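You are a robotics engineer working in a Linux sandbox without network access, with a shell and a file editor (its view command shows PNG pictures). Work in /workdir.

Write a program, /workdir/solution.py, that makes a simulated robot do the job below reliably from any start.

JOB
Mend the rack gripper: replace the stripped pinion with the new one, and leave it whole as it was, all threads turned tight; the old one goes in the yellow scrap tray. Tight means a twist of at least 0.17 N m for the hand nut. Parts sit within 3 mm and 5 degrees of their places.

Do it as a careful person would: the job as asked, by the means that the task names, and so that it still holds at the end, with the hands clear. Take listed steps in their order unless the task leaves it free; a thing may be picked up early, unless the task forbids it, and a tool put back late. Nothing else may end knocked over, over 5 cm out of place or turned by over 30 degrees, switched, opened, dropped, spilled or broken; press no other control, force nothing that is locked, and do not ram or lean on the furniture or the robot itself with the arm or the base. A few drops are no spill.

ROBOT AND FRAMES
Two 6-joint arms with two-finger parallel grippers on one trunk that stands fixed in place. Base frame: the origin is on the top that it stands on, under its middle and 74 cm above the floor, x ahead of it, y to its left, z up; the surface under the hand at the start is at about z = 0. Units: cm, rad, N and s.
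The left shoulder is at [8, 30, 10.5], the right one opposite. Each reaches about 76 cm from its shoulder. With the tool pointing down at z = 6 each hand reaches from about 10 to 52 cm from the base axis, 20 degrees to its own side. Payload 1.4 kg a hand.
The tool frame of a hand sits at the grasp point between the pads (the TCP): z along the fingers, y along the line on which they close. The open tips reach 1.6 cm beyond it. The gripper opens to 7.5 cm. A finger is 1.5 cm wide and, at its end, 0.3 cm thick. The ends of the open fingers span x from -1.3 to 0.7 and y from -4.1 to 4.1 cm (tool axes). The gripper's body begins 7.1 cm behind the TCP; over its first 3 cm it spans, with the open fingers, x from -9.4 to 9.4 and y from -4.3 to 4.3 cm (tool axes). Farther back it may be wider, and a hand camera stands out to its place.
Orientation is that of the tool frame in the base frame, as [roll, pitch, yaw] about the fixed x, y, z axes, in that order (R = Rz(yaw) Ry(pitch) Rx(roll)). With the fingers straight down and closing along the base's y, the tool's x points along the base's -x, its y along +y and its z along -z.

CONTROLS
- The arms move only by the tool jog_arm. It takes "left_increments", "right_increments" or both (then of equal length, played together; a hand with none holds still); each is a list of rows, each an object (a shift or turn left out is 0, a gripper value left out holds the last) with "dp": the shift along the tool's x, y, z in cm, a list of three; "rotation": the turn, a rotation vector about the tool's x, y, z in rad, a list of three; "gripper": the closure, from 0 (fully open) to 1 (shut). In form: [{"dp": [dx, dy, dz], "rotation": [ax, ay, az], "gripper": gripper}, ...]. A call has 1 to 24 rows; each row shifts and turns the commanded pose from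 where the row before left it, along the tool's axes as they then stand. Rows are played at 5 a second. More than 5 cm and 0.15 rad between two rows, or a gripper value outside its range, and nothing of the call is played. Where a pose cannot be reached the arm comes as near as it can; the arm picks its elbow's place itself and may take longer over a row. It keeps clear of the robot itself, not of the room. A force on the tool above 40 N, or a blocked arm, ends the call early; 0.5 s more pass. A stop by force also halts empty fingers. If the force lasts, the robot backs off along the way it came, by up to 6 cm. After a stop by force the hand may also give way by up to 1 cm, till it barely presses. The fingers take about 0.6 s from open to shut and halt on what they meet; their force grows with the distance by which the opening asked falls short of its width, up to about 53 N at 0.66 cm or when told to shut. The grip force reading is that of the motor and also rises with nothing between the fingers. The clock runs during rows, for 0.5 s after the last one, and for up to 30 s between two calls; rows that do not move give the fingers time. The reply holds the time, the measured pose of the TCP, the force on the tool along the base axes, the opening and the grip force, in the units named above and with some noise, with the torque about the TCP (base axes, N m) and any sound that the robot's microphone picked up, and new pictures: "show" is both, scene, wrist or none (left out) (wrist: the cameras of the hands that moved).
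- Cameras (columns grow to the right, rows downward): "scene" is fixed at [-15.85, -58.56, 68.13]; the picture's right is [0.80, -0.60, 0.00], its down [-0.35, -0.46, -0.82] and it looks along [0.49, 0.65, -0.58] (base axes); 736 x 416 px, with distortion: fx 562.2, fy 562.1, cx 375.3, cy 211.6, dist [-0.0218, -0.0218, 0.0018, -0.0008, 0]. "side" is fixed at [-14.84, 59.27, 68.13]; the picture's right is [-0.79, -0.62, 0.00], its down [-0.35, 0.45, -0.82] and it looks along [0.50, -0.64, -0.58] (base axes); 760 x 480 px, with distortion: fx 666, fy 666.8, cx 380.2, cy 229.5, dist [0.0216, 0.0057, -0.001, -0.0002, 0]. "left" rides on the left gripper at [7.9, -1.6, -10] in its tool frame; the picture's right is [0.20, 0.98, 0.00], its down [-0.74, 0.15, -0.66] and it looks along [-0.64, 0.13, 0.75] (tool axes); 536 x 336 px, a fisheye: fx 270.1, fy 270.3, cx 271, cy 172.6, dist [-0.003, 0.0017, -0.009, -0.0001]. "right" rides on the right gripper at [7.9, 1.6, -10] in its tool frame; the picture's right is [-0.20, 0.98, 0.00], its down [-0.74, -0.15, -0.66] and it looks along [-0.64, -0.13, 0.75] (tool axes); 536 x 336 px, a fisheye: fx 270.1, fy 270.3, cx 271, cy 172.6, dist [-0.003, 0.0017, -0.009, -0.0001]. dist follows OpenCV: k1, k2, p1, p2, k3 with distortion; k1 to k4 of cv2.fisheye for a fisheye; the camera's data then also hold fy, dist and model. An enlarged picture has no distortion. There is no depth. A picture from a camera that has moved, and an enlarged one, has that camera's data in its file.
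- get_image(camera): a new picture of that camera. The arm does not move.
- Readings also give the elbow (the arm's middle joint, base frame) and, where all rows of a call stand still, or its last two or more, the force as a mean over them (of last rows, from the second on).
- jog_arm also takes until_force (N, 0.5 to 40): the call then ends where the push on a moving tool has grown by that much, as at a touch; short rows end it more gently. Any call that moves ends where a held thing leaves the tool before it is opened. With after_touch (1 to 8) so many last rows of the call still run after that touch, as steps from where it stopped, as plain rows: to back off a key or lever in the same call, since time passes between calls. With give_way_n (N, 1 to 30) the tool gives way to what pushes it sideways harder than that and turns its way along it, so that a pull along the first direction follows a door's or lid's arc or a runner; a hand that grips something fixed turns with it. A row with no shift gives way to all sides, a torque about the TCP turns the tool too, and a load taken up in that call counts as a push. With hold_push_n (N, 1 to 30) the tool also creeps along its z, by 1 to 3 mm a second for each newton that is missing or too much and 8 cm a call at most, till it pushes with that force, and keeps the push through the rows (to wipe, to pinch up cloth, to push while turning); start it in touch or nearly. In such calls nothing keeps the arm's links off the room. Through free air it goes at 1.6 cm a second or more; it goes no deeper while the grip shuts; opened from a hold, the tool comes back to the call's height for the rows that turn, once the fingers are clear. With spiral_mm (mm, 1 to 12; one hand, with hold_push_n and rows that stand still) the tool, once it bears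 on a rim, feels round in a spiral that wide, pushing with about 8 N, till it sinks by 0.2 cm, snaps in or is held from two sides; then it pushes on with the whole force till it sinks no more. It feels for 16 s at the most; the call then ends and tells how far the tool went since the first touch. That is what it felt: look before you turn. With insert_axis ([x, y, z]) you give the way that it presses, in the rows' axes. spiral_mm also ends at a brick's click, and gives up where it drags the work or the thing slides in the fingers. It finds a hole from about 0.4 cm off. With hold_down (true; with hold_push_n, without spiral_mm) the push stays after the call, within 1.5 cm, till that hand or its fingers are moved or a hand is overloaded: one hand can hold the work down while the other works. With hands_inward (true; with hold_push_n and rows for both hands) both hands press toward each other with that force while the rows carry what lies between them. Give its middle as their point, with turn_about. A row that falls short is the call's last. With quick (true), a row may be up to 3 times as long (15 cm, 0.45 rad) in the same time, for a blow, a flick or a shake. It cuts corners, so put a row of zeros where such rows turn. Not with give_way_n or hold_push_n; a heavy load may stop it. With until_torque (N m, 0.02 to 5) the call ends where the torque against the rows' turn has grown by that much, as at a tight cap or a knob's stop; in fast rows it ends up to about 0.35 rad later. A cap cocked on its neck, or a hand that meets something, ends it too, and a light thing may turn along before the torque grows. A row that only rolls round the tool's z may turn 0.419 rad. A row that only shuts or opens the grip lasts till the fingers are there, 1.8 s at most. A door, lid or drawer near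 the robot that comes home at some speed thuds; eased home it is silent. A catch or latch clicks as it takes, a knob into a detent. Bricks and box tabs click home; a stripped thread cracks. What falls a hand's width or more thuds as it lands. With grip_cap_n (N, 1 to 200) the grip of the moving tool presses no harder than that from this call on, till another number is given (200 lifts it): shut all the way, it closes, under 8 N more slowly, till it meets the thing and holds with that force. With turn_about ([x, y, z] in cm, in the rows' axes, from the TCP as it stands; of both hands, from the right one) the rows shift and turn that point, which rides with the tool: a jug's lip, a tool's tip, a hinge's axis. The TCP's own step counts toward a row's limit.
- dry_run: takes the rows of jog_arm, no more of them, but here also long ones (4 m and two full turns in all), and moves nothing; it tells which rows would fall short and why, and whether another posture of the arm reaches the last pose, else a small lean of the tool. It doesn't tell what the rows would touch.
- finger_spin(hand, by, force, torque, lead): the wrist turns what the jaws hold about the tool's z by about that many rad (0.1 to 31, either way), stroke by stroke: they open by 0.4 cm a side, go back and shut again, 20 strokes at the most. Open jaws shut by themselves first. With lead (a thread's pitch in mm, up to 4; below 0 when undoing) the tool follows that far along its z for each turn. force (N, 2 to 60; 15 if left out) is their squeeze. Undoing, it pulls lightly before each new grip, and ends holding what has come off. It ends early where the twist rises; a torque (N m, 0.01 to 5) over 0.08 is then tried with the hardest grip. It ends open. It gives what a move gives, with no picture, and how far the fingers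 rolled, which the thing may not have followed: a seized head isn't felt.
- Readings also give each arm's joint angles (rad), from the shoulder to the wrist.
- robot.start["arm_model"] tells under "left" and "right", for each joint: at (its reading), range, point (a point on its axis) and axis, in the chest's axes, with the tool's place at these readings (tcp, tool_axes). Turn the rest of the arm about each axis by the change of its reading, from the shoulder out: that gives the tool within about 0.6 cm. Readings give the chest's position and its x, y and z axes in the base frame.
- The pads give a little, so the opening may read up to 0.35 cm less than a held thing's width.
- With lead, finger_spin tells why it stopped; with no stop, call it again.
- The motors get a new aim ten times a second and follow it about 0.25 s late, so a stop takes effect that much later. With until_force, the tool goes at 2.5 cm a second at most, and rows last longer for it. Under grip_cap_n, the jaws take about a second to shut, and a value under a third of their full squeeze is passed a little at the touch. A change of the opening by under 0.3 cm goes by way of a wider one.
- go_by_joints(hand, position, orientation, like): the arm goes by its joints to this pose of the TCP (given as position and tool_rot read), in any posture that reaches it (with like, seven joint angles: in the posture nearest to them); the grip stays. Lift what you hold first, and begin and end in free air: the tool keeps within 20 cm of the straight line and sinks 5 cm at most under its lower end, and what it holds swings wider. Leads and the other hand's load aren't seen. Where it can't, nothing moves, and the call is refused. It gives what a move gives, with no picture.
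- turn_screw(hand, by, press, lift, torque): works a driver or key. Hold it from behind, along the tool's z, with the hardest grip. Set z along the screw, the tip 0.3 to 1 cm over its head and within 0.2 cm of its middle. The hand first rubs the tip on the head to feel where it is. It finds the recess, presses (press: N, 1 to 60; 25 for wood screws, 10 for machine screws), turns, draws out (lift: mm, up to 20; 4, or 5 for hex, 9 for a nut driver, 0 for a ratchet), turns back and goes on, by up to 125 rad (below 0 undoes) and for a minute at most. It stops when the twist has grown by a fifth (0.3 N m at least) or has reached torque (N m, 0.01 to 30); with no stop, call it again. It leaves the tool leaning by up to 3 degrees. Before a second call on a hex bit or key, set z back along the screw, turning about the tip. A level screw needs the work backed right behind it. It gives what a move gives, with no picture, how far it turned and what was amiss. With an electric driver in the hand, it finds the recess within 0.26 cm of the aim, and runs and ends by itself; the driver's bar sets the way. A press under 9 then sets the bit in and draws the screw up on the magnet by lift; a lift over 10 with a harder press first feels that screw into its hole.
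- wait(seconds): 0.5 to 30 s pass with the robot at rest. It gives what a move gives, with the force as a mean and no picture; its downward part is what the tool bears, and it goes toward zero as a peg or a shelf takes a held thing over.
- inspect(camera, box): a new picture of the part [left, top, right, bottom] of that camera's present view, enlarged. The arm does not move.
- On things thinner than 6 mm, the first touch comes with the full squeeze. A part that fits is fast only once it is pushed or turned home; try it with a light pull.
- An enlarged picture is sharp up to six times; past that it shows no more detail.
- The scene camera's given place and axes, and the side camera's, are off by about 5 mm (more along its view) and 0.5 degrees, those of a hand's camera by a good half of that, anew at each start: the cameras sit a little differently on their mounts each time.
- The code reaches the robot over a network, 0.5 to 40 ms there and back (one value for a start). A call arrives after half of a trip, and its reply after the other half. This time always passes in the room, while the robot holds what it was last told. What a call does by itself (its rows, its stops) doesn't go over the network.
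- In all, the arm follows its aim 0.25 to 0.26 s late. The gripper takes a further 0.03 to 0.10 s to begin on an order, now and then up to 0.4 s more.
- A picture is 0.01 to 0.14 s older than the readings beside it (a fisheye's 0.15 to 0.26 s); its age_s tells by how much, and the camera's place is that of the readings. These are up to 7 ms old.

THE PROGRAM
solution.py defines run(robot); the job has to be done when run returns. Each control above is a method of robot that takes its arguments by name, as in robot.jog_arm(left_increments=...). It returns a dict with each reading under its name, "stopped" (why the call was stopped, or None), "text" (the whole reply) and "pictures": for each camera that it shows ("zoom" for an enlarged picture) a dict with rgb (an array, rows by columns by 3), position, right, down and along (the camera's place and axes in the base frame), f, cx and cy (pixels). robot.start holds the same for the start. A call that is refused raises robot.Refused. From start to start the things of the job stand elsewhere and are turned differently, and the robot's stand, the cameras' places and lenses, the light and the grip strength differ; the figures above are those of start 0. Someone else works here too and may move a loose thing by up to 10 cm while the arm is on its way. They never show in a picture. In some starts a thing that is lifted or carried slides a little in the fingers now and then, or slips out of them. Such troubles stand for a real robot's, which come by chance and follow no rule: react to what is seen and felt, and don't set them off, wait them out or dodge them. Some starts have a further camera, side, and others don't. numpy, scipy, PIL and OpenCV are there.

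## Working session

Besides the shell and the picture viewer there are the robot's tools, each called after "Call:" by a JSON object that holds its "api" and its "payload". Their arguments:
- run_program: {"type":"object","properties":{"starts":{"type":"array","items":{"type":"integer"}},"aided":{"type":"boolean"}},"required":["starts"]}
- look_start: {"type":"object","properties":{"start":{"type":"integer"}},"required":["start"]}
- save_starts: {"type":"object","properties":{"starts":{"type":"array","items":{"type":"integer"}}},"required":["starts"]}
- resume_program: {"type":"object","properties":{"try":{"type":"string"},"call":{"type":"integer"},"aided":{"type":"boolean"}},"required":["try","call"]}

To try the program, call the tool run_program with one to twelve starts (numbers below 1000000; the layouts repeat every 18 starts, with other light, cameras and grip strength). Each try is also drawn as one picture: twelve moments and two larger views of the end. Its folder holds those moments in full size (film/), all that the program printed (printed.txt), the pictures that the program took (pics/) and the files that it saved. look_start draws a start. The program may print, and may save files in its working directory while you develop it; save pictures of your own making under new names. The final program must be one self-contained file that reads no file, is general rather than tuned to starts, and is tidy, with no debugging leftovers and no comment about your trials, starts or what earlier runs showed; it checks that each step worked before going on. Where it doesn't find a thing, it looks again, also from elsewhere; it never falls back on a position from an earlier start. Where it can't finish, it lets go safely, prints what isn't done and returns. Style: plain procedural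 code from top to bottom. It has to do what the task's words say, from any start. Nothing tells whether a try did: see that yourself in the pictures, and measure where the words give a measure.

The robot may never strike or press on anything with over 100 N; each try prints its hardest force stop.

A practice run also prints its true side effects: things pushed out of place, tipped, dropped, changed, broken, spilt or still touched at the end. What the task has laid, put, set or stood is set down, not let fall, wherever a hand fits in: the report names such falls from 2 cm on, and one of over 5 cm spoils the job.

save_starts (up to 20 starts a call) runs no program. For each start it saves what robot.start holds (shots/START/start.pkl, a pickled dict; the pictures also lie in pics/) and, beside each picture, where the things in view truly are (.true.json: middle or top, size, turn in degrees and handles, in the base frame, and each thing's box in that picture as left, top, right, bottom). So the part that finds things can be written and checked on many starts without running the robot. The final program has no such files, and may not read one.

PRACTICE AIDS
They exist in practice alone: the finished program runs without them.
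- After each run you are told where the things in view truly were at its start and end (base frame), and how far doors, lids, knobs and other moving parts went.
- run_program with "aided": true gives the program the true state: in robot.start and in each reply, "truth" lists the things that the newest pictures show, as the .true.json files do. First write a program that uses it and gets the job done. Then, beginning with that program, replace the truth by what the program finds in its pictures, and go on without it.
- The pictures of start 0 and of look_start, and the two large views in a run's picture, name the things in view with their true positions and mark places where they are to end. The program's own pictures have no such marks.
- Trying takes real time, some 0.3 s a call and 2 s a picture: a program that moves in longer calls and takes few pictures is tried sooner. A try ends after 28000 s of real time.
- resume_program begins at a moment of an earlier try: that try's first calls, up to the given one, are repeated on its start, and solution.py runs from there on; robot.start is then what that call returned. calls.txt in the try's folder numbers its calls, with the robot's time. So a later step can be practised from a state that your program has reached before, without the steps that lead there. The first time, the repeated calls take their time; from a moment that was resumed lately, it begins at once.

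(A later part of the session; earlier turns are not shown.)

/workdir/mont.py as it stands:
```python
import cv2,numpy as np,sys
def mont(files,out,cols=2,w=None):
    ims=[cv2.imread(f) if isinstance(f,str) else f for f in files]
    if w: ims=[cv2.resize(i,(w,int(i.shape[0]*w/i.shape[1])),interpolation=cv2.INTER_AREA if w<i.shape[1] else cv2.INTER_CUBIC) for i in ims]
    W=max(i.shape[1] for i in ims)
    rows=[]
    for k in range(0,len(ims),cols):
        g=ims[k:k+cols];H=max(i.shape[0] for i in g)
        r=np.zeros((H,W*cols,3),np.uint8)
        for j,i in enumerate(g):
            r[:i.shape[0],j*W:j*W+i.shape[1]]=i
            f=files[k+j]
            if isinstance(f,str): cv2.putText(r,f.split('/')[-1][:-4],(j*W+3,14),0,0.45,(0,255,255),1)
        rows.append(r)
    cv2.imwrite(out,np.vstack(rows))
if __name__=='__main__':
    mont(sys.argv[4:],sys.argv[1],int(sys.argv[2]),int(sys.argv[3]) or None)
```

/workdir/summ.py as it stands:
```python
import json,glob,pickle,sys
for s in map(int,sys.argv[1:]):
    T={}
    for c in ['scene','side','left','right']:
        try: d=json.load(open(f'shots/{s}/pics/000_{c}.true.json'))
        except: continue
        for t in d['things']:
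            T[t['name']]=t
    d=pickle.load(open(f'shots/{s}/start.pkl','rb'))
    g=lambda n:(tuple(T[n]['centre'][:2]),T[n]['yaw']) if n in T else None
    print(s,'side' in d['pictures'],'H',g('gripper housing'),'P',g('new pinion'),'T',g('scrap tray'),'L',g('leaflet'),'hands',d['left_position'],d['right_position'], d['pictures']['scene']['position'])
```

```bash
cd /workdir; head -48 runs/008*/printed.txt | cut -c1-220
```

```text
mount 0.9390243902439024 [ 0.13  0.26 -0.25 -0.02 -0.17  0.04]
look 0.87248322147651 [-0.2  -0.36 -0.23  0.84 -2.3  -1.24]
look 0.806615776081425 [ 0.1   0.   -0.1  -0.2   0.42 -0.02]
  err [ 0.12  0.02 -0.1  -0.09  0.5  -0.1 ] [ 2.19 -2.94  7.14 -5.18  1.03  2.02]
look 0.7974683544303798 [ 0.02  0.01 -0.02  0.04  0.05  0.01]
  err [-0.01 -0.06 -0.02 -0.15  0.28  0.03] [ 2.8  -3.59  8.35 -5.04  5.13  2.3 ]
look 0.7894736842105263 [-0.01  0.02  0.04 -0.07  0.12 -0.02]
  err [-0.06 -0.02 -0.07 -0.11  0.05  0.14] [ 1.21 -3.3   4.47 -0.43  4.61 -1.51]
down 22.7 None [ 0.03  0.01  0.16 -0.02 -0.22 -0.03] [-0.6, -0.2, -0.1] [0.02, 0.01, -0.02] 3.61 0.1 [] [([5.0, 6.6], -90.0)] [6.8, 3.2]
shut 24.0 None [-0.02  0.1  -0.01  0.4   0.12 -0.09] [0.3, -0.4, 2.8] [-0.04, 0.07, -0.04] 2.27 36.4 [] [([5.0, 6.6], -89.0)] [6.8, 3.2]
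turn0 28.9 None [-0.06 -0.06 -0.07  0.2   0.15 -0.65] [0.8, -2.0, 0.6] [-0.12, -0.13, -0.05] 2.24 35.7 [] [([5.0, 6.6], 43.0)] [6.8, 3.2]
open 30.1 None [-0.02 -0.01 -0.05  0.25 -0.14 -0.3 ] [2.4, -2.3, 0.5] [-0.01, 0.04, 0.01] 3.64 0.0 [] [([5.0, 6.6], 44.0)] [6.8, 3.2]
back 35.0 None [ 0.1  -0.01  0.06  0.23 -0.37 -0.14] [1.9, -1.0, -0.5] [-0.02, -0.01, 0.02] 3.64 0.1 [] [([5.0, 6.6], 44.0)] [6.8, 3.2]
shut 36.5 None [-0.13  0.04  0.03  0.32 -0.1  -0.26] [2.1, -2.0, 0.8] [0.06, 0.1, 0.06] 2.24 33.4 [] [([5.0, 6.6], 49.0)] [6.8, 3.2]
turn1 41.5 None [-0.12 -0.06 -0.05  0.2   0.02 -0.82] [0.1, -3.0, 1.0] [-0.05, -0.03, -0.04] 2.24 33.4 [] [([5.0, 6.7], 179.0)] [6.8, 3.2]
open 42.6 None [ 0.05  0.09  0.    0.08 -0.34  0.17] [0.7, -0.9, 0.2] [-0.03, 0.04, 0.0] 3.64 0.0 [] [([5.0, 6.7], 180.0)] [6.8, 3.2]
back 47.5 None [-0.02  0.06  0.04  0.19 -0.48  0.04] [0.2, 0.6, -0.4] [0.01, 0.02, 0.0] 3.64 0.0 [] [([5.0, 6.7], 180.0)] [6.8, 3.2]
shut 48.8 None [-0.13  0.06  0.07  0.23 -0.19 -0.25] [2.0, -1.5, 0.8] [0.02, 0.18, 0.01] 2.24 35.3 [] [([5.0, 6.7], -177.0)] [6.8, 3.2]
turn2 53.8 None [-0.12 -0.09 -0.04  0.19  0.02 -0.65] [0.5, -2.5, 0.9] [0.01, 0.0, -0.05] 2.24 34.7 [] [([5.0, 6.7], -46.0)] [6.8, 3.2]
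open 54.9 None [-0.06  0.17 -0.06  0.04 -0.23  0.11] [0.5, -0.5, -0.1] [-0.01, 0.0, -0.04] 3.64 0.2 [] [([5.0, 6.7], -46.0)] [6.8, 3.2]
back 59.8 None [-0.03  0.03 -0.02  0.26 -0.26  0.15] [0.9, -2.0, 0.7] [-0.02, 0.02, 0.03] 3.64 0.0 [] [([5.0, 6.7], -46.0)] [6.8, 3.2]
shut 61.6 None [-0.14  0.06 -0.03  0.33 -0.1  -0.37] [0.9, -2.2, 0.3] [-0.02, 0.1, 0.01] 2.24 33.4 [] [([5.0, 6.7], -42.0)] [6.8, 3.2]
turn3 66.6 None [-0.12 -0.06 -0.14  0.08 -0.03 -0.24] [1.0, -2.0, 0.0] [-0.11, -0.02, -0.04] 2.24 33.4 [] [([5.0, 6.8], 90.0)] [6.8, 3.2]
open 67.7 None [-0.01  0.14 -0.05  0.12 -0.44  0.17] [1.9, -1.3, -0.1] [-0.01, 0.04, -0.05] 3.64 0.1 [] [([5.0, 6.8], 90.0)] [6.8, 3.2]
back 72.6 None [ 0.03  0.13  0.02  0.08 -0.44  0.04] [1.4, -2.1, 0.4] [-0.01, 0.01, 0.04] 3.64 0.0 [] [([5.0, 6.8], 90.0)] [6.8, 3.2]
turn4 79.1 None [-0.15 -0.07 -0.09  0.06  0.03 -0.41] [1.6, -2.6, 1.1] [-0.07, -0.09, -0.04] 2.24 34.7 [] [([5.0, 6.8], -136.0)] [6.8, 3.2]
turn5 91.9 None [-0.22 -0.1  -0.1  -0.13 -0.11 -0.87] [1.7, -2.5, 1.0] [0.09, -0.06, -0.03] 2.24 32.9 [] [([5.0, 6.8], 0.0)] [6.8, 3.2]
   pull 0.01 [-1.6, -1.9, -4.6]
turn6 106.9 None [-0.17 -0.08 -0.1  -0.23 -0.34 -0.63] [2.2, -3.9, 0.8] [0.05, 0.0, -0.03] 2.24 33.4 [] [([5.0, 6.9], 135.0)] [6.8, 3.2]
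turn7 119.9 None [-0.24 -0.1  -0.13 -0.1  -0.04 -0.64] [0.5, -2.3, -0.1] [0.02, -0.11, -0.06] 2.24 33.1 [] [([5.0, 6.9], -90.0)] [6.8, 3.2]
   pull 0.03 [-1.4, -0.4, -7.9]
turn8 134.7 None [-0.18 -0.06 -0.12 -0.4  -0.41 -0.17] [0.6, -1.8, 1.1] [0.12, 0.0, -0.05] 2.24 34.3 [] [([5.0, 6.9], 45.0)] [6.8, 3.2]
turn9 146.9 None [-0.17 -0.07 -0.22 -0.39 -0.28 -0.11] [3.5, -4.1, 0.5] [0.23, 0.17, -0.08] 2.24 35.0 [] [([5.0, 7.0], 180.0)] [6.8, 3.2]
   pull 0.04 [-0.3, -1.6, -5.6]
turn10 161.5 None [-0.21 -0.05 -0.2  -0.61 -0.5   0.01] [2.3, -3.4, 1.2] [0.2, 0.06, -0.04] 2.24 35.0 [] [([5.0, 7.0], -45.0)] [6.8, 3.2]
turn11 173.9 None [-0.28 -0.11 -0.18 -0.3  -0.37  0.  ] [0.5, -4.0, 0.7] [0.2, 0.1, -0.05] 2.24 35.0 [] [([5.0, 7.1], 90.0)] [6.8, 3.2]
   pull 0.04 [-1.7, -2.3, -5.9]
turn12 188.7 None [-0.16 -0.05 -0.26 -0.73 -0.68  0.01] [2.5, -3.4, 0.4] [0.22, 0.09, -0.04] 2.24 33.7 [] [([5.0, 7.1], -135.0)] [6.8, 3.2]
turn13 201.5 None [-0.21 -0.04 -0.19 -0.56 -0.61 -0.28] [0.6, -2.9, 0.8] [0.04, -0.04, -0.07] 2.24 32.8 [] [([5.0, 7.1], 0.0)] [6.8, 3.2]
   pull 0.02 [-2.0, -0.5, -6.7]
turn14 216.0 None [-0.21 -0.05 -0.31 -0.41 -0.54 -0.22] [0.6, -1.8, 1.6] [0.05, -0.07, -0.01] 2.24 36.1 [] [([5.0, 7.2], 134.0)] [6.8, 3.2]
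turn15 229.0 None [-0.21 -0.04 -0.35 -0.77 -0.57  0.01] [2.1, -1.4, -0.1] [-0.02, -0.02, -0.03] 2.24 32.2 [] [([5.0, 7.2], -90.0)] [6.8, 3.2]
   pull 0.46 [0.7, -1.1, -2.0]
up 232.0 None [-0.59  0.49 -0.47 -0.04  0.24  0.16] [-0.4, 0.4, -1.5] [-0.04, -0.04, 0.0] 2.24 32.6 [] [([5.6, 9.2], -89.0)] [6.8, 3.2]
look 0.792022792022792 [-0.   -0.03 -0.01  0.21 -0.63  0.  ]
```

```bash
cd /workdir && ls && ls dev runs && cat dev/build.sh && cat dev/p0_head.py dev/p1_geometry.py dev/p2_shapes.py
```

```text
dev
mont.py
pics
runs
shots
solution.py
start0
summ.py
v
dev:
__pycache__
base.py
build.sh
core.py
dbg.py
fitdims.py
p0_head.py
p1_geometry.py
p2_shapes.py
p3_vision.py
p4_arms.py
poses13.pkl
sol.py
t1.py
t2.py
t3.py
t4.py
t5.py

runs:
002_start1
003_start4
004_start13
005_start13
006_start13
006_start6
007_start13
008_start13
#!/bin/bash
cd /workdir/dev; cat p[0-9]_*.py > sol.py; python3 -c "import sol"
"""Replace the stripped pinion of the rack gripper."""
import cv2
import numpy as np
from scipy.ndimage import gaussian_filter1d
from scipy.spatial import ConvexHull
from scipy.spatial.transform import Rotation

TIP = 1.6
STUD_X = 3.3
DECK = 5.2
JOINTS = [0, 1, 3, 4, 5, 6]
FRICTION = np.array([0.004, 0.01, 0.005, 0.006, 0.007, 0.007])


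class Trouble(Exception):
    pass


# ---------------------------------------------------------------- geometry

def frame(position=(0, 0, 0), rotation=None):
    T = np.eye(4)
    T[:3, 3] = position
    if rotation is not None:
        T[:3, :3] = rotation
    return T


def turn(vector):
    return Rotation.from_rotvec(vector).as_matrix()


def turn_vector(R):
    return Rotation.from_matrix(R).as_rotvec()


def upright(position, yaw=0.0):
    return frame(position, turn([0, 0, yaw]))


def downward(position, yaw):
    """A tool pose with the fingers straight down; at yaw 0 the hand's camera is on the -x side."""
    return frame(position, turn([0, 0, yaw]) @ np.diag([-1.0, 1, -1]))


def raised(T, height):
    return frame([0, 0, height]) @ T


def inverse(T):
    return frame(-T[:3, :3].T @ T[:3, 3], T[:3, :3].T)


def carry(T, points):
    return np.asarray(points, float) @ T[:3, :3].T + T[:3, 3]


def difference(A, B):
    """The shift and turn that take B to A, along the axes that both are given in."""
    return np.r_[A[:3, 3] - B[:3, 3], turn_vector(A[:3, :3] @ B[:3, :3].T)]


def displaced(T, change):
    return frame(T[:3, 3] + change[:3], turn(change[3:]) @ T[:3, :3])


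def nearest_rotation(M):
    u, _, vt = np.linalg.svd(M)
    return u @ vt


def heading(T):
    return np.arctan2(-T[0, 1], T[1, 1])


def lean(T):
    return np.arccos(np.clip(T[2, 2], -1, 1))


def wrap(angle, period=2 * np.pi):
    return (angle + period / 2) % period - period / 2


def length(v):
    return np.linalg.norm(v, axis=-1)


def segment(a, b, spacing=0.3):
    """Samples of a straight edge; each row holds a point and the edge's direction."""
    a, b = np.array(a, float), np.array(b, float)
    count = max(1, round(length(b - a) / spacing))
    share = (np.arange(count) + 0.5) / count
    return np.c_[a + share[:, None] * (b - a), np.tile((b - a) / length(b - a), (count, 1))]


def rectangle(x, y, z, spacing=0.3):
    corners = [(-x, -y, z), (x, -y, z), (x, y, z), (-x, y, z)]
    return np.vstack([segment(corners[i - 1], corners[i], spacing) for i in range(4)])


def circle(x, y, z, radius, count=24):
    a = np.arange(count) * 2 * np.pi / count
    return np.c_[x + radius * np.cos(a), y + radius * np.sin(a), np.full(count, z), -np.sin(a), np.cos(a), 0 * a]


def block(xs, ys, zs):
    return np.array([(x, y, z) for x in xs for y in ys for z in zs], float)


def drum(x, y, zs, radius):
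    return np.vstack([circle(x, y, z, radius, 16)[:, :3] for z in zs])


def placed(T, shape):
    """A shape is a pair: samples of its edges, and the corner points of convex solids that fill it."""
    edges, solids = shape
    return np.c_[carry(T, edges[:, :3]), edges[:, 3:] @ T[:3, :3].T], [carry(T, s) for s in solids]


def joined(shapes):
    return np.vstack([edges for edges, _ in shapes]), [s for _, solids in shapes for s in solids]


def hidden(points, eye, solids):
    rays = eye - points
    rays /= length(rays)[:, None]
    blocked = np.zeros(len(points), bool)
    for solid in solids:
        faces = ConvexHull(solid).equations
        slope = rays @ faces[:, :3].T
        slope[np.abs(slope) < 1e-9] = 1e-9
        cross = -(points @ faces[:, :3].T + faces[:, 3] + 0.03) / slope
        enter = np.where(slope < 0, cross, -np.inf).max(1)
        leave = np.where(slope > 0, cross, np.inf).min(1)
        blocked |= (enter < leave) & (leave > 0)
    return blocked


# ---------------------------------------------------------------- shapes of the things

def body_shape():
    edges = [rectangle(4.39, 7.59, DECK), rectangle(4.39, 7.59, 3.68, 0.5), rectangle(2.33, 7.2, DECK),
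             rectangle(5.52, 8.5, 0.8, 0.5)]
    return np.vstack(edges), [block((-4.39, 4.39), (-7.59, 7.59), (3.68, DECK))]


def rack_shape():
    edges = [segment((x, y, 5.6), (x, y, 9.6), 0.4) for x in (-0.85, 0.85) for y in (5.19, 6.37)]
    edges += [segment((-0.6, 6.37, 9.89), (0.6, 6.37, 9.89))]
    edges += [segment((x, 5.4, 9.89), (x, 6.2, 9.89)) for x in (-0.85, 0.85)]
    solids = [block((-0.85, 0.85), (5.19, 6.37), (4.1, 9.89)), block((-0.75, 0.75), (4.95, 5.3), (7.4, 9.7))]
    return np.vstack(edges), solids


def nut_shape():
    return circle(0, 0, 1.3, 1.19, 36), [drum(0, 0, (0, 1.3), 1.2)]


def cover_shape():
    return rectangle(4.39, 2.8, 0.8), [block((-4.39, 4.39), (-2.8, 2.8), (0, 0.8))]


def finger_shape(opening):
    edges, solids = [], []
    for side in (-1, 1):
        at = np.array([0, side * opening / 2, 0])
        mirror = np.array([1, side, 1])
        for a, b in (((0.66, 0.243, 1.2), (0.666, 0.545, -0.5)), ((0.698, 0.655, -1.3), (0.707, 1.779, -4)),
                     ((-1.6, -0.047, 0), (-3.82, 0.069, -2.5)), ((0.49, 0.08, TIP), (0.49, 0.2, TIP))):
            edges.append(segment(at + mirror * a, at + mirror * b, 0.06 if a[2] == TIP else 0.15))
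        tip = np.r_[block((0.72, -0.7), (-0.1, 0.28), [1.68]), block((0.75, -2.7), (-0.1, 0.72), [-1.2])]
        root = np.r_[tip[4:], block((0.8, -8), (-0.1, 3.2), [-7])]
        solids += [at + mirror * tip, at + mirror * root]
    return np.vstack(edges), solids
```

```bash
cd /workdir && cat dev/p3_vision.py dev/p4_arms.py dev/dbg.py && cat solution.py
```

```text
# ---------------------------------------------------------------- pictures

def camera_pose(picture):
    return frame(picture["position"], nearest_rotation(np.c_[picture["right"], picture["down"], picture["along"]]))


def project(picture, points):
    """Pixels of points that are given in the camera's own axes."""
    xy = points[:, :2] / np.maximum(points[:, 2:], 1e-3)
    if picture.get("model") == "fisheye":
        r = np.maximum(length(xy), 1e-9)
        angle = np.arctan(r)
        xy = xy * (angle * np.polyval([*picture["dist"][::-1], 1], angle ** 2) / r)[:, None]
    elif "dist" in picture:
        r2 = np.minimum((xy ** 2).sum(1), 1.5)
        xy = xy * np.polyval([*picture["dist"][1::-1], 1], r2)[:, None]
    return xy * [picture["f"], picture.get("fy", picture["f"])] + [picture["cx"], picture["cy"]]


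def within(picture, pixels, margin=4):
    size = np.array(picture["rgb"].shape[1::-1])
    return ((pixels >= margin) & (pixels <= size - 1 - margin)).all(-1)


def enlarge(robot, camera, points):
    """An enlarged picture that takes in the points, which are given in the camera's own axes."""
    whole = robot.start["pictures"][camera]
    size = np.array(whole["rgb"].shape[1::-1])
    pixels = project(whole, points)
    low = np.clip(pixels.min(0), 0, size - 24)
    high = np.clip(pixels.max(0), low + 24, size)
    picture = robot.inspect(camera=camera, box=[int(v) for v in (*low, *high)])["pictures"]["zoom"]
    return dict(picture, tones=255 * np.sqrt(picture["rgb"].astype(np.float32) / 255))


def edge_pixels(picture, T, edges):
    points = carry(T, edges[:, :3])
    pixels = project(picture, points)
    along = project(picture, points + 0.01 * edges[:, 3:] @ T[:3, :3].T) - pixels
    return pixels, np.c_[along[:, 1], -along[:, 0]] / np.maximum(length(along), 1e-9)[:, None]


def visible_edges(picture, T, shape, screens):
    """The edge samples that are in the picture and not behind the shape itself or a screen (camera's axes)."""
    edges, solids = shape
    back = inverse(T)
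    seen = ~hidden(edges[:, :3], back[:3, 3], solids + [carry(back, s) for s in screens])
    return edges[seen & within(picture, project(picture, carry(T, edges[:, :3])))]


def nearest_edges(picture, pixels, normals, reach):
    """How far along its normal each pixel is from a colour edge, and how strong that edge is."""
    steps = np.arange(-reach - 2, reach + 2.01, 0.5)
    profile = 0
    for aside in (-1.2, 0, 1.2):
        spots = (pixels + aside * normals[:, ::-1] * [-1, 1])[:, None] + steps[:, None] * normals[:, None]
        profile = profile + cv2.remap(picture["tones"], spots.astype(np.float32), None, cv2.INTER_LINEAR,
                                      borderMode=cv2.BORDER_REPLICATE) / 3
    slope = 2 * length(gaussian_filter1d(profile, 1.5, axis=1, order=1))
    peak = np.zeros(slope.shape, bool)
    peak[:, 4:-4] = (slope[:, 4:-4] >= slope[:, 3:-5]) & (slope[:, 4:-4] > slope[:, 5:-3])
    merit = peak * np.sqrt(slope) * np.exp(-(steps / reach) ** 2)
    best = np.clip(merit.argmax(1), 1, len(steps) - 2)
    before, top, after = (slope[np.arange(len(best)), best + k] for k in (-1, 0, 1))
    offset = steps[best] + np.clip(0.25 * (before - after) / np.minimum(before - 2 * top + after, -1e-9), -0.5, 0.5)
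    return offset, top * peak.any(1)


def slide_to_match(picture, T, shape, screens, span):
    """T moved across the view, by up to span cm, to where the shape's edges best lie on the picture's."""
    pixels, normals = edge_pixels(picture, T, visible_edges(picture, T, shape, screens))
    if len(pixels) < 8:
        return T
    smooth = cv2.GaussianBlur(picture["tones"], (0, 0), 1.5)
    slope = cv2.Sobel(smooth, -1, 1, 0) / 8 + 1j * cv2.Sobel(smooth, -1, 0, 1) / 8
    field = (slope ** 2).sum(2) / ((np.abs(slope) ** 2).sum(2) + 6)
    field = cv2.GaussianBlur(np.dstack([field.real, field.imag]).astype(np.float32), (0, 0), 1.5)
    depth = carry(T, shape[0][:, :3].mean(0))[2]
    reach = int(min(span * picture["f"] / depth, 250)) + 1
    field = np.pad(field, ((reach, reach), (reach, reach), (0, 0)))
    score = 0
    for (u, v), normal in zip(np.round(pixels).astype(int), (normals @ [1, 1j]) ** 2):
        score = score + field[v:v + 2 * reach + 1, u:u + 2 * reach + 1] @ np.float32([normal.real, normal.imag])
    v, u = np.unravel_index(score.argmax(), score.shape)
    return frame(np.array([u - reach, v - reach, 0]) * depth / picture["f"]) @ T


def fit_shape(picture, T, shape, screens, freedom, reaches=(8, 6, 4, 3, 2.5)):
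    """Pull a shape's pose T (camera's axes) onto the picture's edges.

    freedom tells how far it may be off along and about its own axes. Returns the pose and the share of its
    visible edges that the picture bears out.
    """
    guess, firmness = T, 0.5 / np.square(freedom)
    for reach in reaches:
        edges = visible_edges(picture, T, shape, screens)
        if len(edges) < 8:
            return T, 0.0
        pixels, normals = edge_pixels(picture, T, edges)
        offset, strength = nearest_edges(picture, pixels, normals, reach)
        found = pixels + offset[:, None] * normals

        def misses(pose):
            return ((project(picture, carry(pose, edges[:, :3])) - found) * normals).sum(1)

        for _ in range(3):
            miss = misses(T)
            J = np.array([misses(T @ displaced(np.eye(4), step)) - miss for step in 1e-4 * np.eye(6)]).T / 1e-4
            weight = np.clip((strength - 1.5) / 6, 0, 1) / (1 + (4 * miss / reach) ** 2)
            strayed = difference(inverse(guess) @ T, np.eye(4))
            step = np.linalg.solve(J.T @ (J * weight[:, None]) + np.diag(firmness),
                                   -J.T @ (weight * miss) - firmness * strayed)
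            T = T @ displaced(np.eye(4), step)
    return T, float(np.mean((np.abs(misses(T)) < 0.4 * reaches[-1]) & (strength > 2.5)))


# ---------------------------------------------------------------- arms

def tool_reading(reply, hand):
    return frame(reply[hand + "_position"], Rotation.from_euler("xyz", reply[hand + "_tool_rot"]).as_matrix())


def new_arm(start, hand):
    """An arm's model and state. Poses are true ones, except for "read" and "aim", which are in the motors' terms."""
    model = start["arm_model"][hand]
    chest = frame(start["chest position"], nearest_rotation(np.array(start["chest axes"]).T))
    axes = np.array(model["axis"])[JOINTS] @ chest[:3, :3].T
    arm = {"hand": hand, "rest": np.array(model["at"])[JOINTS], "range": np.array(model["range"])[JOINTS],
           "axes": axes / length(axes)[:, None], "pivots": carry(chest, np.array(model["point"])[JOINTS]),
           "tool": chest @ frame(model["tcp"], nearest_rotation(np.array(model["tool_axes"]).T)),
           "slip": np.zeros(6), "mount": inverse(tool_reading(start, hand)) @ camera_pose(start["pictures"][hand])}
    note_reply(arm, start)
    start_afresh(arm)
    return arm


def start_afresh(arm):
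    arm.update(aim=arm["read"], meant=arm["joints"], drag=np.zeros(6), trim=np.zeros(6))


def note_reply(arm, reply):
    hand = arm["hand"]
    arm["read"] = tool_reading(reply, hand)
    arm["joints"] = solve_joints(arm, arm["read"], np.array(reply[hand + "_joint angles"])[JOINTS])
    arm["opening"] = reply[hand + "_opening"]
    return reply


def forward(arm, joints):
    """The tool's pose at these joint angles, and its Jacobian."""
    T, axes, pivots = np.eye(4), [], []
    for axis, pivot, R in zip(arm["axes"], arm["pivots"], turn(arm["axes"] * (joints - arm["rest"])[:, None])):
        axes.append(T[:3, :3] @ axis)
        pivots.append(carry(T, pivot))
        T = T @ frame(pivot - R @ pivot, R)
    T = T @ arm["tool"]
    return T, np.c_[np.cross(axes, T[:3, 3] - pivots), axes].T


def solve_joints(arm, T, joints=None):
    """Joint angles, elbow up, that put the tool at T; None if it is out of reach."""
    if joints is None:
        wrist = carry(T, carry(inverse(arm["tool"]), arm["pivots"][5])) - arm["pivots"][0]
        bearing = np.arctan2(wrist[1], wrist[0])
        joints = np.array([bearing * np.sign(arm["axes"][0, 2]), 0.3, 1.6, 1.2, np.pi / 2,
                           wrap(heading(T) - bearing) * np.sign(arm["axes"][5, 2])])
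    for _ in range(20):
        pose, J = forward(arm, joints)
        miss = difference(T, pose)
        if np.abs(miss).max() < 1e-4:
            return joints
        step = np.linalg.lstsq(J, miss, rcond=None)[0]
        joints = joints + step * min(1, 0.5 / np.abs(step).max())
    return None


def true_pose(arm):
    return forward(arm, arm["joints"] + arm["slip"])[0]


def meant_pose(arm):
    return forward(arm, arm["meant"] + arm["slip"])[0]


def joints_for(arm, T, margin=0.015):
    """The motors' angles that truly put the tool at T; None if they cannot."""
    joints = solve_joints(arm, T)
    if joints is None:
        return None
    joints = joints - arm["slip"]
    return joints if np.all((joints > arm["range"][:, 0] + margin) & (joints < arm["range"][:, 1] - margin)) else None


def needed_joints(arm, T):
    joints = joints_for(arm, T, -0.02)
    if joints is None:
        raise Trouble(f"the {arm['hand']} hand cannot reach {np.round(T[:3, 3], 1)}")
    return joints


def play(robot, arm, way, closure=None, **options):
    """Lead the motors through a list of joint angles, one row for each, aiming ahead of each joint's friction."""
    for first in range(0, len(way), 24):
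        rows = []
        for joints in way[first:first + 24]:
            arm["drag"] = np.clip(arm["drag"] + (joints - arm["meant"]) / 0.003, -1, 1)
            arm["meant"] = joints
            aimed = joints + arm["drag"] * FRICTION + arm["trim"]
            pose = forward(arm, np.clip(aimed, arm["range"][:, 0] + 0.014, arm["range"][:, 1] - 0.014))[0]
            step = inverse(arm["aim"]) @ pose
            rows.append({"dp": step[:3, 3].tolist(), "rotation": turn_vector(step[:3, :3]).tolist()})
            if closure is not None:
                rows[-1]["gripper"] = closure
            arm["aim"] = pose
        reply = note_reply(arm, robot.jog_arm(**{arm["hand"] + "_increments": rows}, **options))
        if reply["stopped"]:
            start_afresh(arm)
            break
    return reply


def straight(arm, T, step, turn_step=0.11):
    """Joint angles along the straight way to the true pose T."""
    here = meant_pose(arm)
    change = difference(T, here)
    count = int(max(length(change[:3]) / step, length(change[3:]) / turn_step)) + 1
    return [needed_joints(arm, displaced(here, change * (k + 1) / count)) for k in range(count)]


def glide(robot, arm, T, step=1.5, **options):
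    way = straight(arm, T, step)
    return play(robot, arm, way + way[-1:], **options)


def arrive(robot, arm, T):
    """Come down onto the true pose T, every joint from the same side each time, and learn by how much it misses."""
    joints = needed_joints(arm, T)
    fall = np.linalg.solve(forward(arm, joints)[1], [0, 0, 1, 0, 0, 0])
    sway = np.array([0.012, 0, 0, 0, -0.022, 0.022])
    way = [joints + height * fall + share * sway
           for height, share in ((0.7, 1), (0.7, 1), (0.55, 0.6), (0.35, 0.25), (0.15, 0), (0, 0), (0, 0), (0, 0))]
    reply = play(robot, arm, straight(arm, raised(T, 0.7), 1.2)[:-1] + way)
    arm["trim"] = arm["trim"] + 0.8 * (arm["meant"] - arm["joints"])
    return reply


def shift_up(robot, arm, height, step=0.3, **options):
    return glide(robot, arm, raised(meant_pose(arm), height), step, **options)


def set_opening(robot, arm, opening, **options):
    return play(robot, arm, [arm["meant"]] * 2, closure=1 - opening / 7.5, **options)


import sys,pickle,os; sys.path.insert(0,'/workdir/dev')
import sol
from sol import *
np.set_printoptions(precision=2,suppress=True,linewidth=200)
def show(d): return np.r_[d[:3],np.degrees(d[3:6])]
def overlay(pic,T,shape,screens=(),im=None,k=2,col=None):
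    if im is None: im=cv2.resize(pic['rgb'][:,:,::-1],None,fx=k,fy=k,interpolation=cv2.INTER_CUBIC)
    e=visible_edges(pic,T,shape,list(screens))
    if len(e):
        px,n=edge_pixels(pic,T,e);off,s=nearest_edges(pic,px,n,3)
        for u,o,g in zip(px,off,s):cv2.circle(im,(int(u[0]*k+k/2),int(u[1]*k+k/2)),1,col or((0,255,0) if abs(o)<1.2 and g>2.5 else (255,0,255)),-1)
    return im
def truth(r,names=('hand nut','gear cover','stripped pinion','new pinion','finger rack')):
    return '; '.join(f"{t['name']} {t['centre']} y{t['yaw']} t{t['tilt']}" for t in r.get('truth',[]) if t['name'] in names)
def brief(r):
    return ' | '.join(l for l in r['text'].split('\n') if not any(k in l for k in('chest','elbow','joint angles'))and not l.startswith(OTHER[0]))
OTHER=['right']
import sys; sys.path.insert(0,'/workdir/dev')
from dbg import *
def calibrate(robot,arm):
    shape=finger_shape(7.5);T=inverse(arm['mount'])
    pic=enlarge(robot,arm['hand'],carry(T,block((0.7,),(-4.6,4.6),(2.5,-2))))
    T=slide_to_match(pic,T,(shape[0],[]),[],0.9)
    T,q=fit_shape(pic,T,(shape[0],[]),[],[.4,.4,.4,.006,.006,.006],(14,10,8,5,3,2.5))
    print('mount',q,show(difference(inverse(T),arm['mount'])));arm['mount']=inverse(T)
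    cv2.imwrite('cal.png',overlay(pic,T,(shape[0],[])))
def look(robot,arm,H,shape,span=0):
    cam=true_pose(arm)@arm['mount'];T=inverse(cam)@H
    pic=enlarge(robot,arm['hand'],carry(T,block((-4.5,4.5),(-7,7),(4,8))))
    screens=placed(inverse(arm['mount']),finger_shape(arm['opening']))[1]
    if span:T=slide_to_match(pic,T,shape,screens,span)
    T,q=fit_shape(pic,T,shape,screens,[1,1,1,.06,.06,.06],(14,12,10,8,6,4,3,2.5) if span else (8,6,4,3,2.5))
    tool=H@inverse(T)@inverse(arm['mount']);print('look',q,show(difference(tool,true_pose(arm))))
    arm['slip']=solve_joints(arm,tool)-arm['joints']
    return pic
def run(robot):
    T={t['name']:t for t in robot.start['truth']}
    H=upright(T['gripper housing']['centre'][:2]+[0])
    arm=new_arm(robot.start,'left')
    fixed=[body_shape(),rack_shape(),placed(upright([0,0,0],np.pi),rack_shape()),placed(upright([0,0,DECK]),cover_shape())]
    shape=joined(fixed+[placed(upright([s*3.3,0,6]),nut_shape()) for s in(-1,1)])
    glide(robot,arm,downward([22,20,13.5],0));calibrate(robot,arm)
    arrive(robot,arm,downward(H[:3,3]+[-3,0,13.5],0));look(robot,arm,H,shape,3)
    set_opening(robot,arm,4)
    a,b=-1.9,.4
    G=downward(H[:3,3]+[-3.3,0,9.6],a)
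    for i in range(3):
        arrive(robot,arm,G);look(robot,arm,H,shape);print('  err',show(difference(true_pose(arm),G)),arm['trim']*1000)
    set_opening(robot,arm,3.6)
    z=7.85;S=H[:3,3]+[-3.3,0,0]
    def rep(n,r): print(n,r['clock'],r['stopped'],show(difference(true_pose(arm),meant_pose(arm))),r['left_force'],r['left_moment'],r['left_opening'],r['left_grasp_force'],[l for l in r['text'].split('\n') if 'sound' in l or 'hear' in l],[(t['centre'][1:],t['yaw']) for t in r['truth'] if t['name']=='hand nut' and t['centre'][0]<29],[t['centre'][1] for t in r['truth'] if t['name']=='finger rack'])
    rep('down',glide(robot,arm,downward(S+[0,0,z],a),.3))
    for k in range(40):
        r=set_opening(robot,arm,0,grip_cap_n=40)
        if k<4:rep('shut',r)
        z+=.1*(b-a)/2/np.pi
        rep('turn%d'%k,glide(robot,arm,downward(S+[0,0,z],b)))
        if k>3 and k%2:
            z0=true_pose(arm)[2,3];r=shift_up(robot,arm,.6);up=true_pose(arm)[2,3]-z0;print('   pull',round(up,2),r['left_force'])
            if up>.42:break
            shift_up(robot,arm,-.6)
        r=set_opening(robot,arm,3.6)
        if k<4:rep('open',r)
        r=glide(robot,arm,downward(S+[0,0,z],a))
        if k<4:rep('back',r)
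    rep('up',shift_up(robot,arm,1.5))
    look(robot,arm,H,joined(fixed))
    pickle.dump(arm,open('arm.pkl','wb'))
```

View /workdir/start0/pics/000_scene.png

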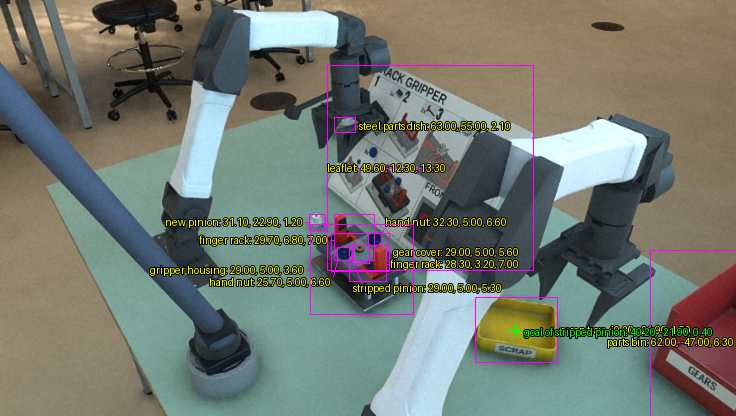

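```bash
cd /workdir && python3 summ.py; ls runs/008_start13 runs/008_start13/pics; tail -n 8 runs/008_start13/calls.txt; cat shots/0/pics/*scene*.true.json 2>/dev/null | head -c 3500; ls shots/0 shots/0/pics; nproc
```

```text
runs/008_start13:
arm.pkl
cal.png
calls.txt
film
film.png
pics
printed.txt
solution.py

runs/008_start13/pics:
000_left.json
000_left.png
000_right.json
000_right.png
000_scene.json
000_scene.png
000_side.json
000_side.png
002_zoom.json
002_zoom.png
005_zoom.json
005_zoom.png
010_zoom.json
010_zoom.png
012_zoom.json
012_zoom.png
015_zoom.json
015_zoom.png
117_zoom.json
117_zoom.png
82 216.0 s jog_arm
83 217.1 s jog_arm
84 222.0 s jog_arm
85 224.0 s jog_arm
86 229.0 s jog_arm
87 230.1 s jog_arm
88 232.0 s jog_arm
89 232.0 s inspect
{"time_s": 0.0, "things": [{"name": "finger rack", "centre": [29.7, 6.8, 7.0], "size": [9.2, 3.2, 5.8], "yaw": -90.0, "tilt": 0, "foot_top_z": [4.1, 9.9], "box": [334, 214, 374, 260]}, {"name": "finger rack", "centre": [28.3, 3.2, 7.0], "size": [9.2, 3.2, 5.8], "yaw": 90.0, "tilt": 0, "foot_top_z": [4.1, 9.9], "box": [349, 245, 386, 281]}, {"name": "new pinion", "centre": [31.1, 22.9, 1.2], "size": [3.1, 3.2, 2.4], "yaw": -179.0, "tilt": 0, "foot_top_z": [0.0, 2.4], "box": [309, 214, 325, 230]}, {"name": "gear cover", "centre": [29.0, 5.0, 5.6], "size": [5.6, 8.8, 0.8], "yaw": -90.0, "tilt": 0, "foot_top_z": [5.2, 6.0], "box": [331, 233, 389, 271]}, {"name": "hand nut", "centre": [25.7, 5.0, 6.6], "size": [2.5, 2.5, 1.3], "yaw": -90.0, "tilt": 0, "foot_top_z": [6.0, 7.3], "box": [337, 247, 352, 260]}, {"name": "hand nut", "centre": [32.3, 5.0, 6.6], "size": [2.5, 2.5, 1.3], "yaw": -90.0, "tilt": 0, "foot_top_z": [6.0, 7.3], "box": [368, 233, 381, 245]}, {"name": "stripped pinion", "centre": [29.0, 5.0, 5.3], "size": [3.1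, 3.2, 2.4], "yaw": -90.0, "tilt": 0, "foot_top_z": [4.1, 6.5], "box": [353, 245, 369, 263]}, {"name": "yellow scrap tray", "top": [40.2, -21.9, 0.4], "size": [11.2, 9.2], "yaw": -51.0}, {"name": "scrap tray", "centre": [40.2, -21.9, 1.5], "size": [12.0, 10.0, 3.0], "yaw": -51.0, "tilt": 0, "foot_top_z": [0.0, 3.0], "box": [475, 297, 557, 362]}, {"name": "leaflet", "centre": [49.6, 12.3, 13.3], "size": [42.0, 19.3, 26.5], "yaw": -92.0, "tilt": 0, "foot_top_z": [0.0, 26.5], "box": [327, 65, 533, 270]}, {"name": "gripper housing", "centre": [29.0, 5.0, 3.6], "size": [17.0, 11.0, 7.2], "yaw": -90.0, "tilt": 0, "foot_top_z": [0.0, 7.2], "box": [310, 224, 413, 314]}, {"name": "parts bin", "centre": [62.0, -47.0, 6.3], "size": [15.0, 23.5, 12.5], "yaw": -94.0, "tilt": 0, "foot_top_z": [0.0, 12.5], "handles": [[50.6, -46.2, 6.5]], "box": [650, 250, 756, 428]}, {"name": "steel parts dish", "centre": [63.0, 55.0, 2.1], "size": [15.0, 14.6, 4.2], "yaw": -90.0, "tilt": 0, "foot_top_z": [0.0, 4.2], "box": [334, 117, 355, 132]}]}shots/0:
pics
start.pkl

shots/0/pics:
000_left.json
000_left.png
000_left.true.json
000_right.json
000_right.png
000_right.true.json
000_scene.json
000_scene.png
000_scene.true.json
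000_side.json
000_side.png
000_side.true.json
2
```

```bash
cd /workdir && cat summ.py; python3 - <<'E'
import json,glob
for s in range(18):
    T={}
    for f in sorted(glob.glob(f'shots/{s}/pics/*.true.json')):
        for t in json.load(open(f))['things']:
            T.setdefault(t['name'],t)
    def g(n):
        t=T.get(n)
        return f"{t['centre'][0]:5.1f},{t['centre'][1]:6.1f} y{t['yaw']:5.0f}" if t else '-'
    print(s,'H',g('gripper housing'),'| new',g('new pinion'),'| tray',g('scrap tray'),'| leaf',g('leaflet'),'| bin',g('parts bin'),'| dish',g('steel parts dish'), set(T)-{'gripper housing','new pinion','scrap tray','leaflet','parts bin','steel parts dish','finger rack','hand nut','gear cover','stripped pinion','yellow scrap tray'})
E
python3 mont.py v/a.png 3 600 runs/008_start13/pics/*zoom.png
```

```text
import json,glob,pickle,sys
for s in map(int,sys.argv[1:]):
    T={}
    for c in ['scene','side','left','right']:
        try: d=json.load(open(f'shots/{s}/pics/000_{c}.true.json'))
        except: continue
        for t in d['things']:
            T[t['name']]=t
    d=pickle.load(open(f'shots/{s}/start.pkl','rb'))
    g=lambda n:(tuple(T[n]['centre'][:2]),T[n]['yaw']) if n in T else None
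    print(s,'side' in d['pictures'],'H',g('gripper housing'),'P',g('new pinion'),'T',g('scrap tray'),'L',g('leaflet'),'hands',d['left_position'],d['right_position'], d['pictures']['scene']['position'])
0 H  29.0,   5.0 y  -90 | new  31.1,  22.9 y -179 | tray  40.2, -21.9 y  -51 | leaf  49.6,  12.3 y  -92 | bin  62.0, -47.0 y  -94 | dish  63.0,  55.0 y  -90 set()
1 H  24.0,  -5.0 y  -90 | new  35.0,  -2.5 y  -37 | tray  30.2, -26.9 y  -94 | leaf  53.7,  -4.2 y  -88 | bin  57.0, -57.0 y  -94 | dish  58.0,  45.0 y  -90 set()
2 H  29.0,   5.0 y  -90 | new  18.5,  20.0 y -143 | tray  16.7, -17.2 y  -67 | leaf  51.1,  -1.7 y  -93 | bin  62.0, -47.0 y  -94 | dish  63.0,  55.0 y  -90 set()
3 H  24.0,   0.0 y  -90 | new   0.7,  19.0 y  170 | tray  18.4, -20.3 y  -79 | leaf  46.1, -11.8 y  -90 | bin  57.0, -52.0 y  -94 | dish  58.0,  50.0 y  -90 set()
4 H  29.0,   5.0 y  -90 | new  33.2,  19.6 y -124 | tray  21.6, -21.1 y -100 | leaf  55.9,  -0.2 y  -96 | bin  62.0, -47.0 y  -94 | dish  63.0,  55.0 y  -90 set()
5 H  24.0,  -5.0 y  -90 | new  14.3,  14.0 y   67 | tray  23.6, -35.0 y -120 | leaf  57.2,  -5.3 y  -92 | bin  57.0, -57.0 y  -94 | dish  58.0,  45.0 y  -90 set()
6 H  29.0,  15.0 y  -90 | new  26.7,  33.3 y   23 | tray  16.8,  -7.8 y -120 | leaf  60.2,   6.6 y  -87 | bin  62.0, -37.0 y  -94 | dish  63.0,  65.0 y  -90 set()
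7 H  29.0,   5.0 y  -90 | new  29.7,  20.4 y -108 | tray  31.3, -25.7 y -109 | leaf  48.1,  12.3 y  -90 | bin  62.0, -47.0 y  -94 | dish  63.0,  55.0 y  -90 set()
8 H  29.0,   5.0 y  -90 | new  29.6,  24.4 y  -21 | tray  27.7, -24.8 y  -82 | leaf  54.1,  -3.9 y  -85 | bin  62.0, -47.0 y  -94 | dish  63.0,  55.0 y  -90 set()
9 H  29.0, -15.0 y  -90 | new  17.3,   0.5 y  137 | tray  17.5, -39.6 y -103 | leaf  55.5, -16.8 y  -84 | bin  62.0, -67.0 y  -94 | dish  63.0,  35.0 y  -90 set()
10 H  29.0,   5.0 y  -90 | new  30.2,  21.1 y   64 | tray  21.6, -21.4 y  -82 | leaf  50.8,   6.1 y  -97 | bin  62.0, -47.0 y  -94 | dish  63.0,  55.0 y  -90 set()
11 H  29.0,  10.0 y  -90 | new  28.7,  -4.9 y  -47 | tray  32.1, -17.1 y  -56 | leaf  51.1,  23.1 y  -97 | bin  62.0, -42.0 y  -94 | dish  63.0,  60.0 y  -90 set()
12 H  29.0,   5.0 y  -90 | new  39.1,  16.2 y  125 | tray  26.2, -14.4 y  -65 | leaf  57.4,  13.3 y  -79 | bin  62.0, -47.0 y  -94 | dish  63.0,  55.0 y  -90 set()
13 H  29.0,   5.0 y  -90 | new  29.1,  23.7 y  -11 | tray  18.9, -17.3 y  -75 | leaf  62.6,  -2.1 y  -88 | bin  62.0, -47.0 y  -94 | dish  63.0,  55.0 y  -90 set()
14 H  29.0,  10.0 y  -90 | new  13.8,  10.0 y  110 | tray  24.0, -15.8 y -126 | leaf  48.2,  15.8 y  -84 | bin  62.0, -42.0 y  -94 | dish - set()
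15 H  24.0,   5.0 y  -90 | new  10.5,   3.8 y -121 | tray  15.7, -12.6 y  -64 | leaf  50.2,  14.3 y  -99 | bin  57.0, -47.0 y  -94 | dish  58.0,  55.0 y  -90 set()
16 H  29.0,  -5.0 y  -90 | new  36.8,  10.1 y  -26 | tray  38.4, -30.8 y  -77 | leaf  56.7,   1.5 y  -74 | bin  62.0, -57.0 y  -94 | dish  63.0,  45.0 y  -90 set()
17 H  24.0,  10.0 y  -90 | new   8.9,   0.6 y -100 | tray  20.9, -12.0 y -125 | leaf  51.2,   1.6 y  -75 | bin  57.0, -42.0 y  -94 | dish  58.0,  60.0 y  -90 set()
```

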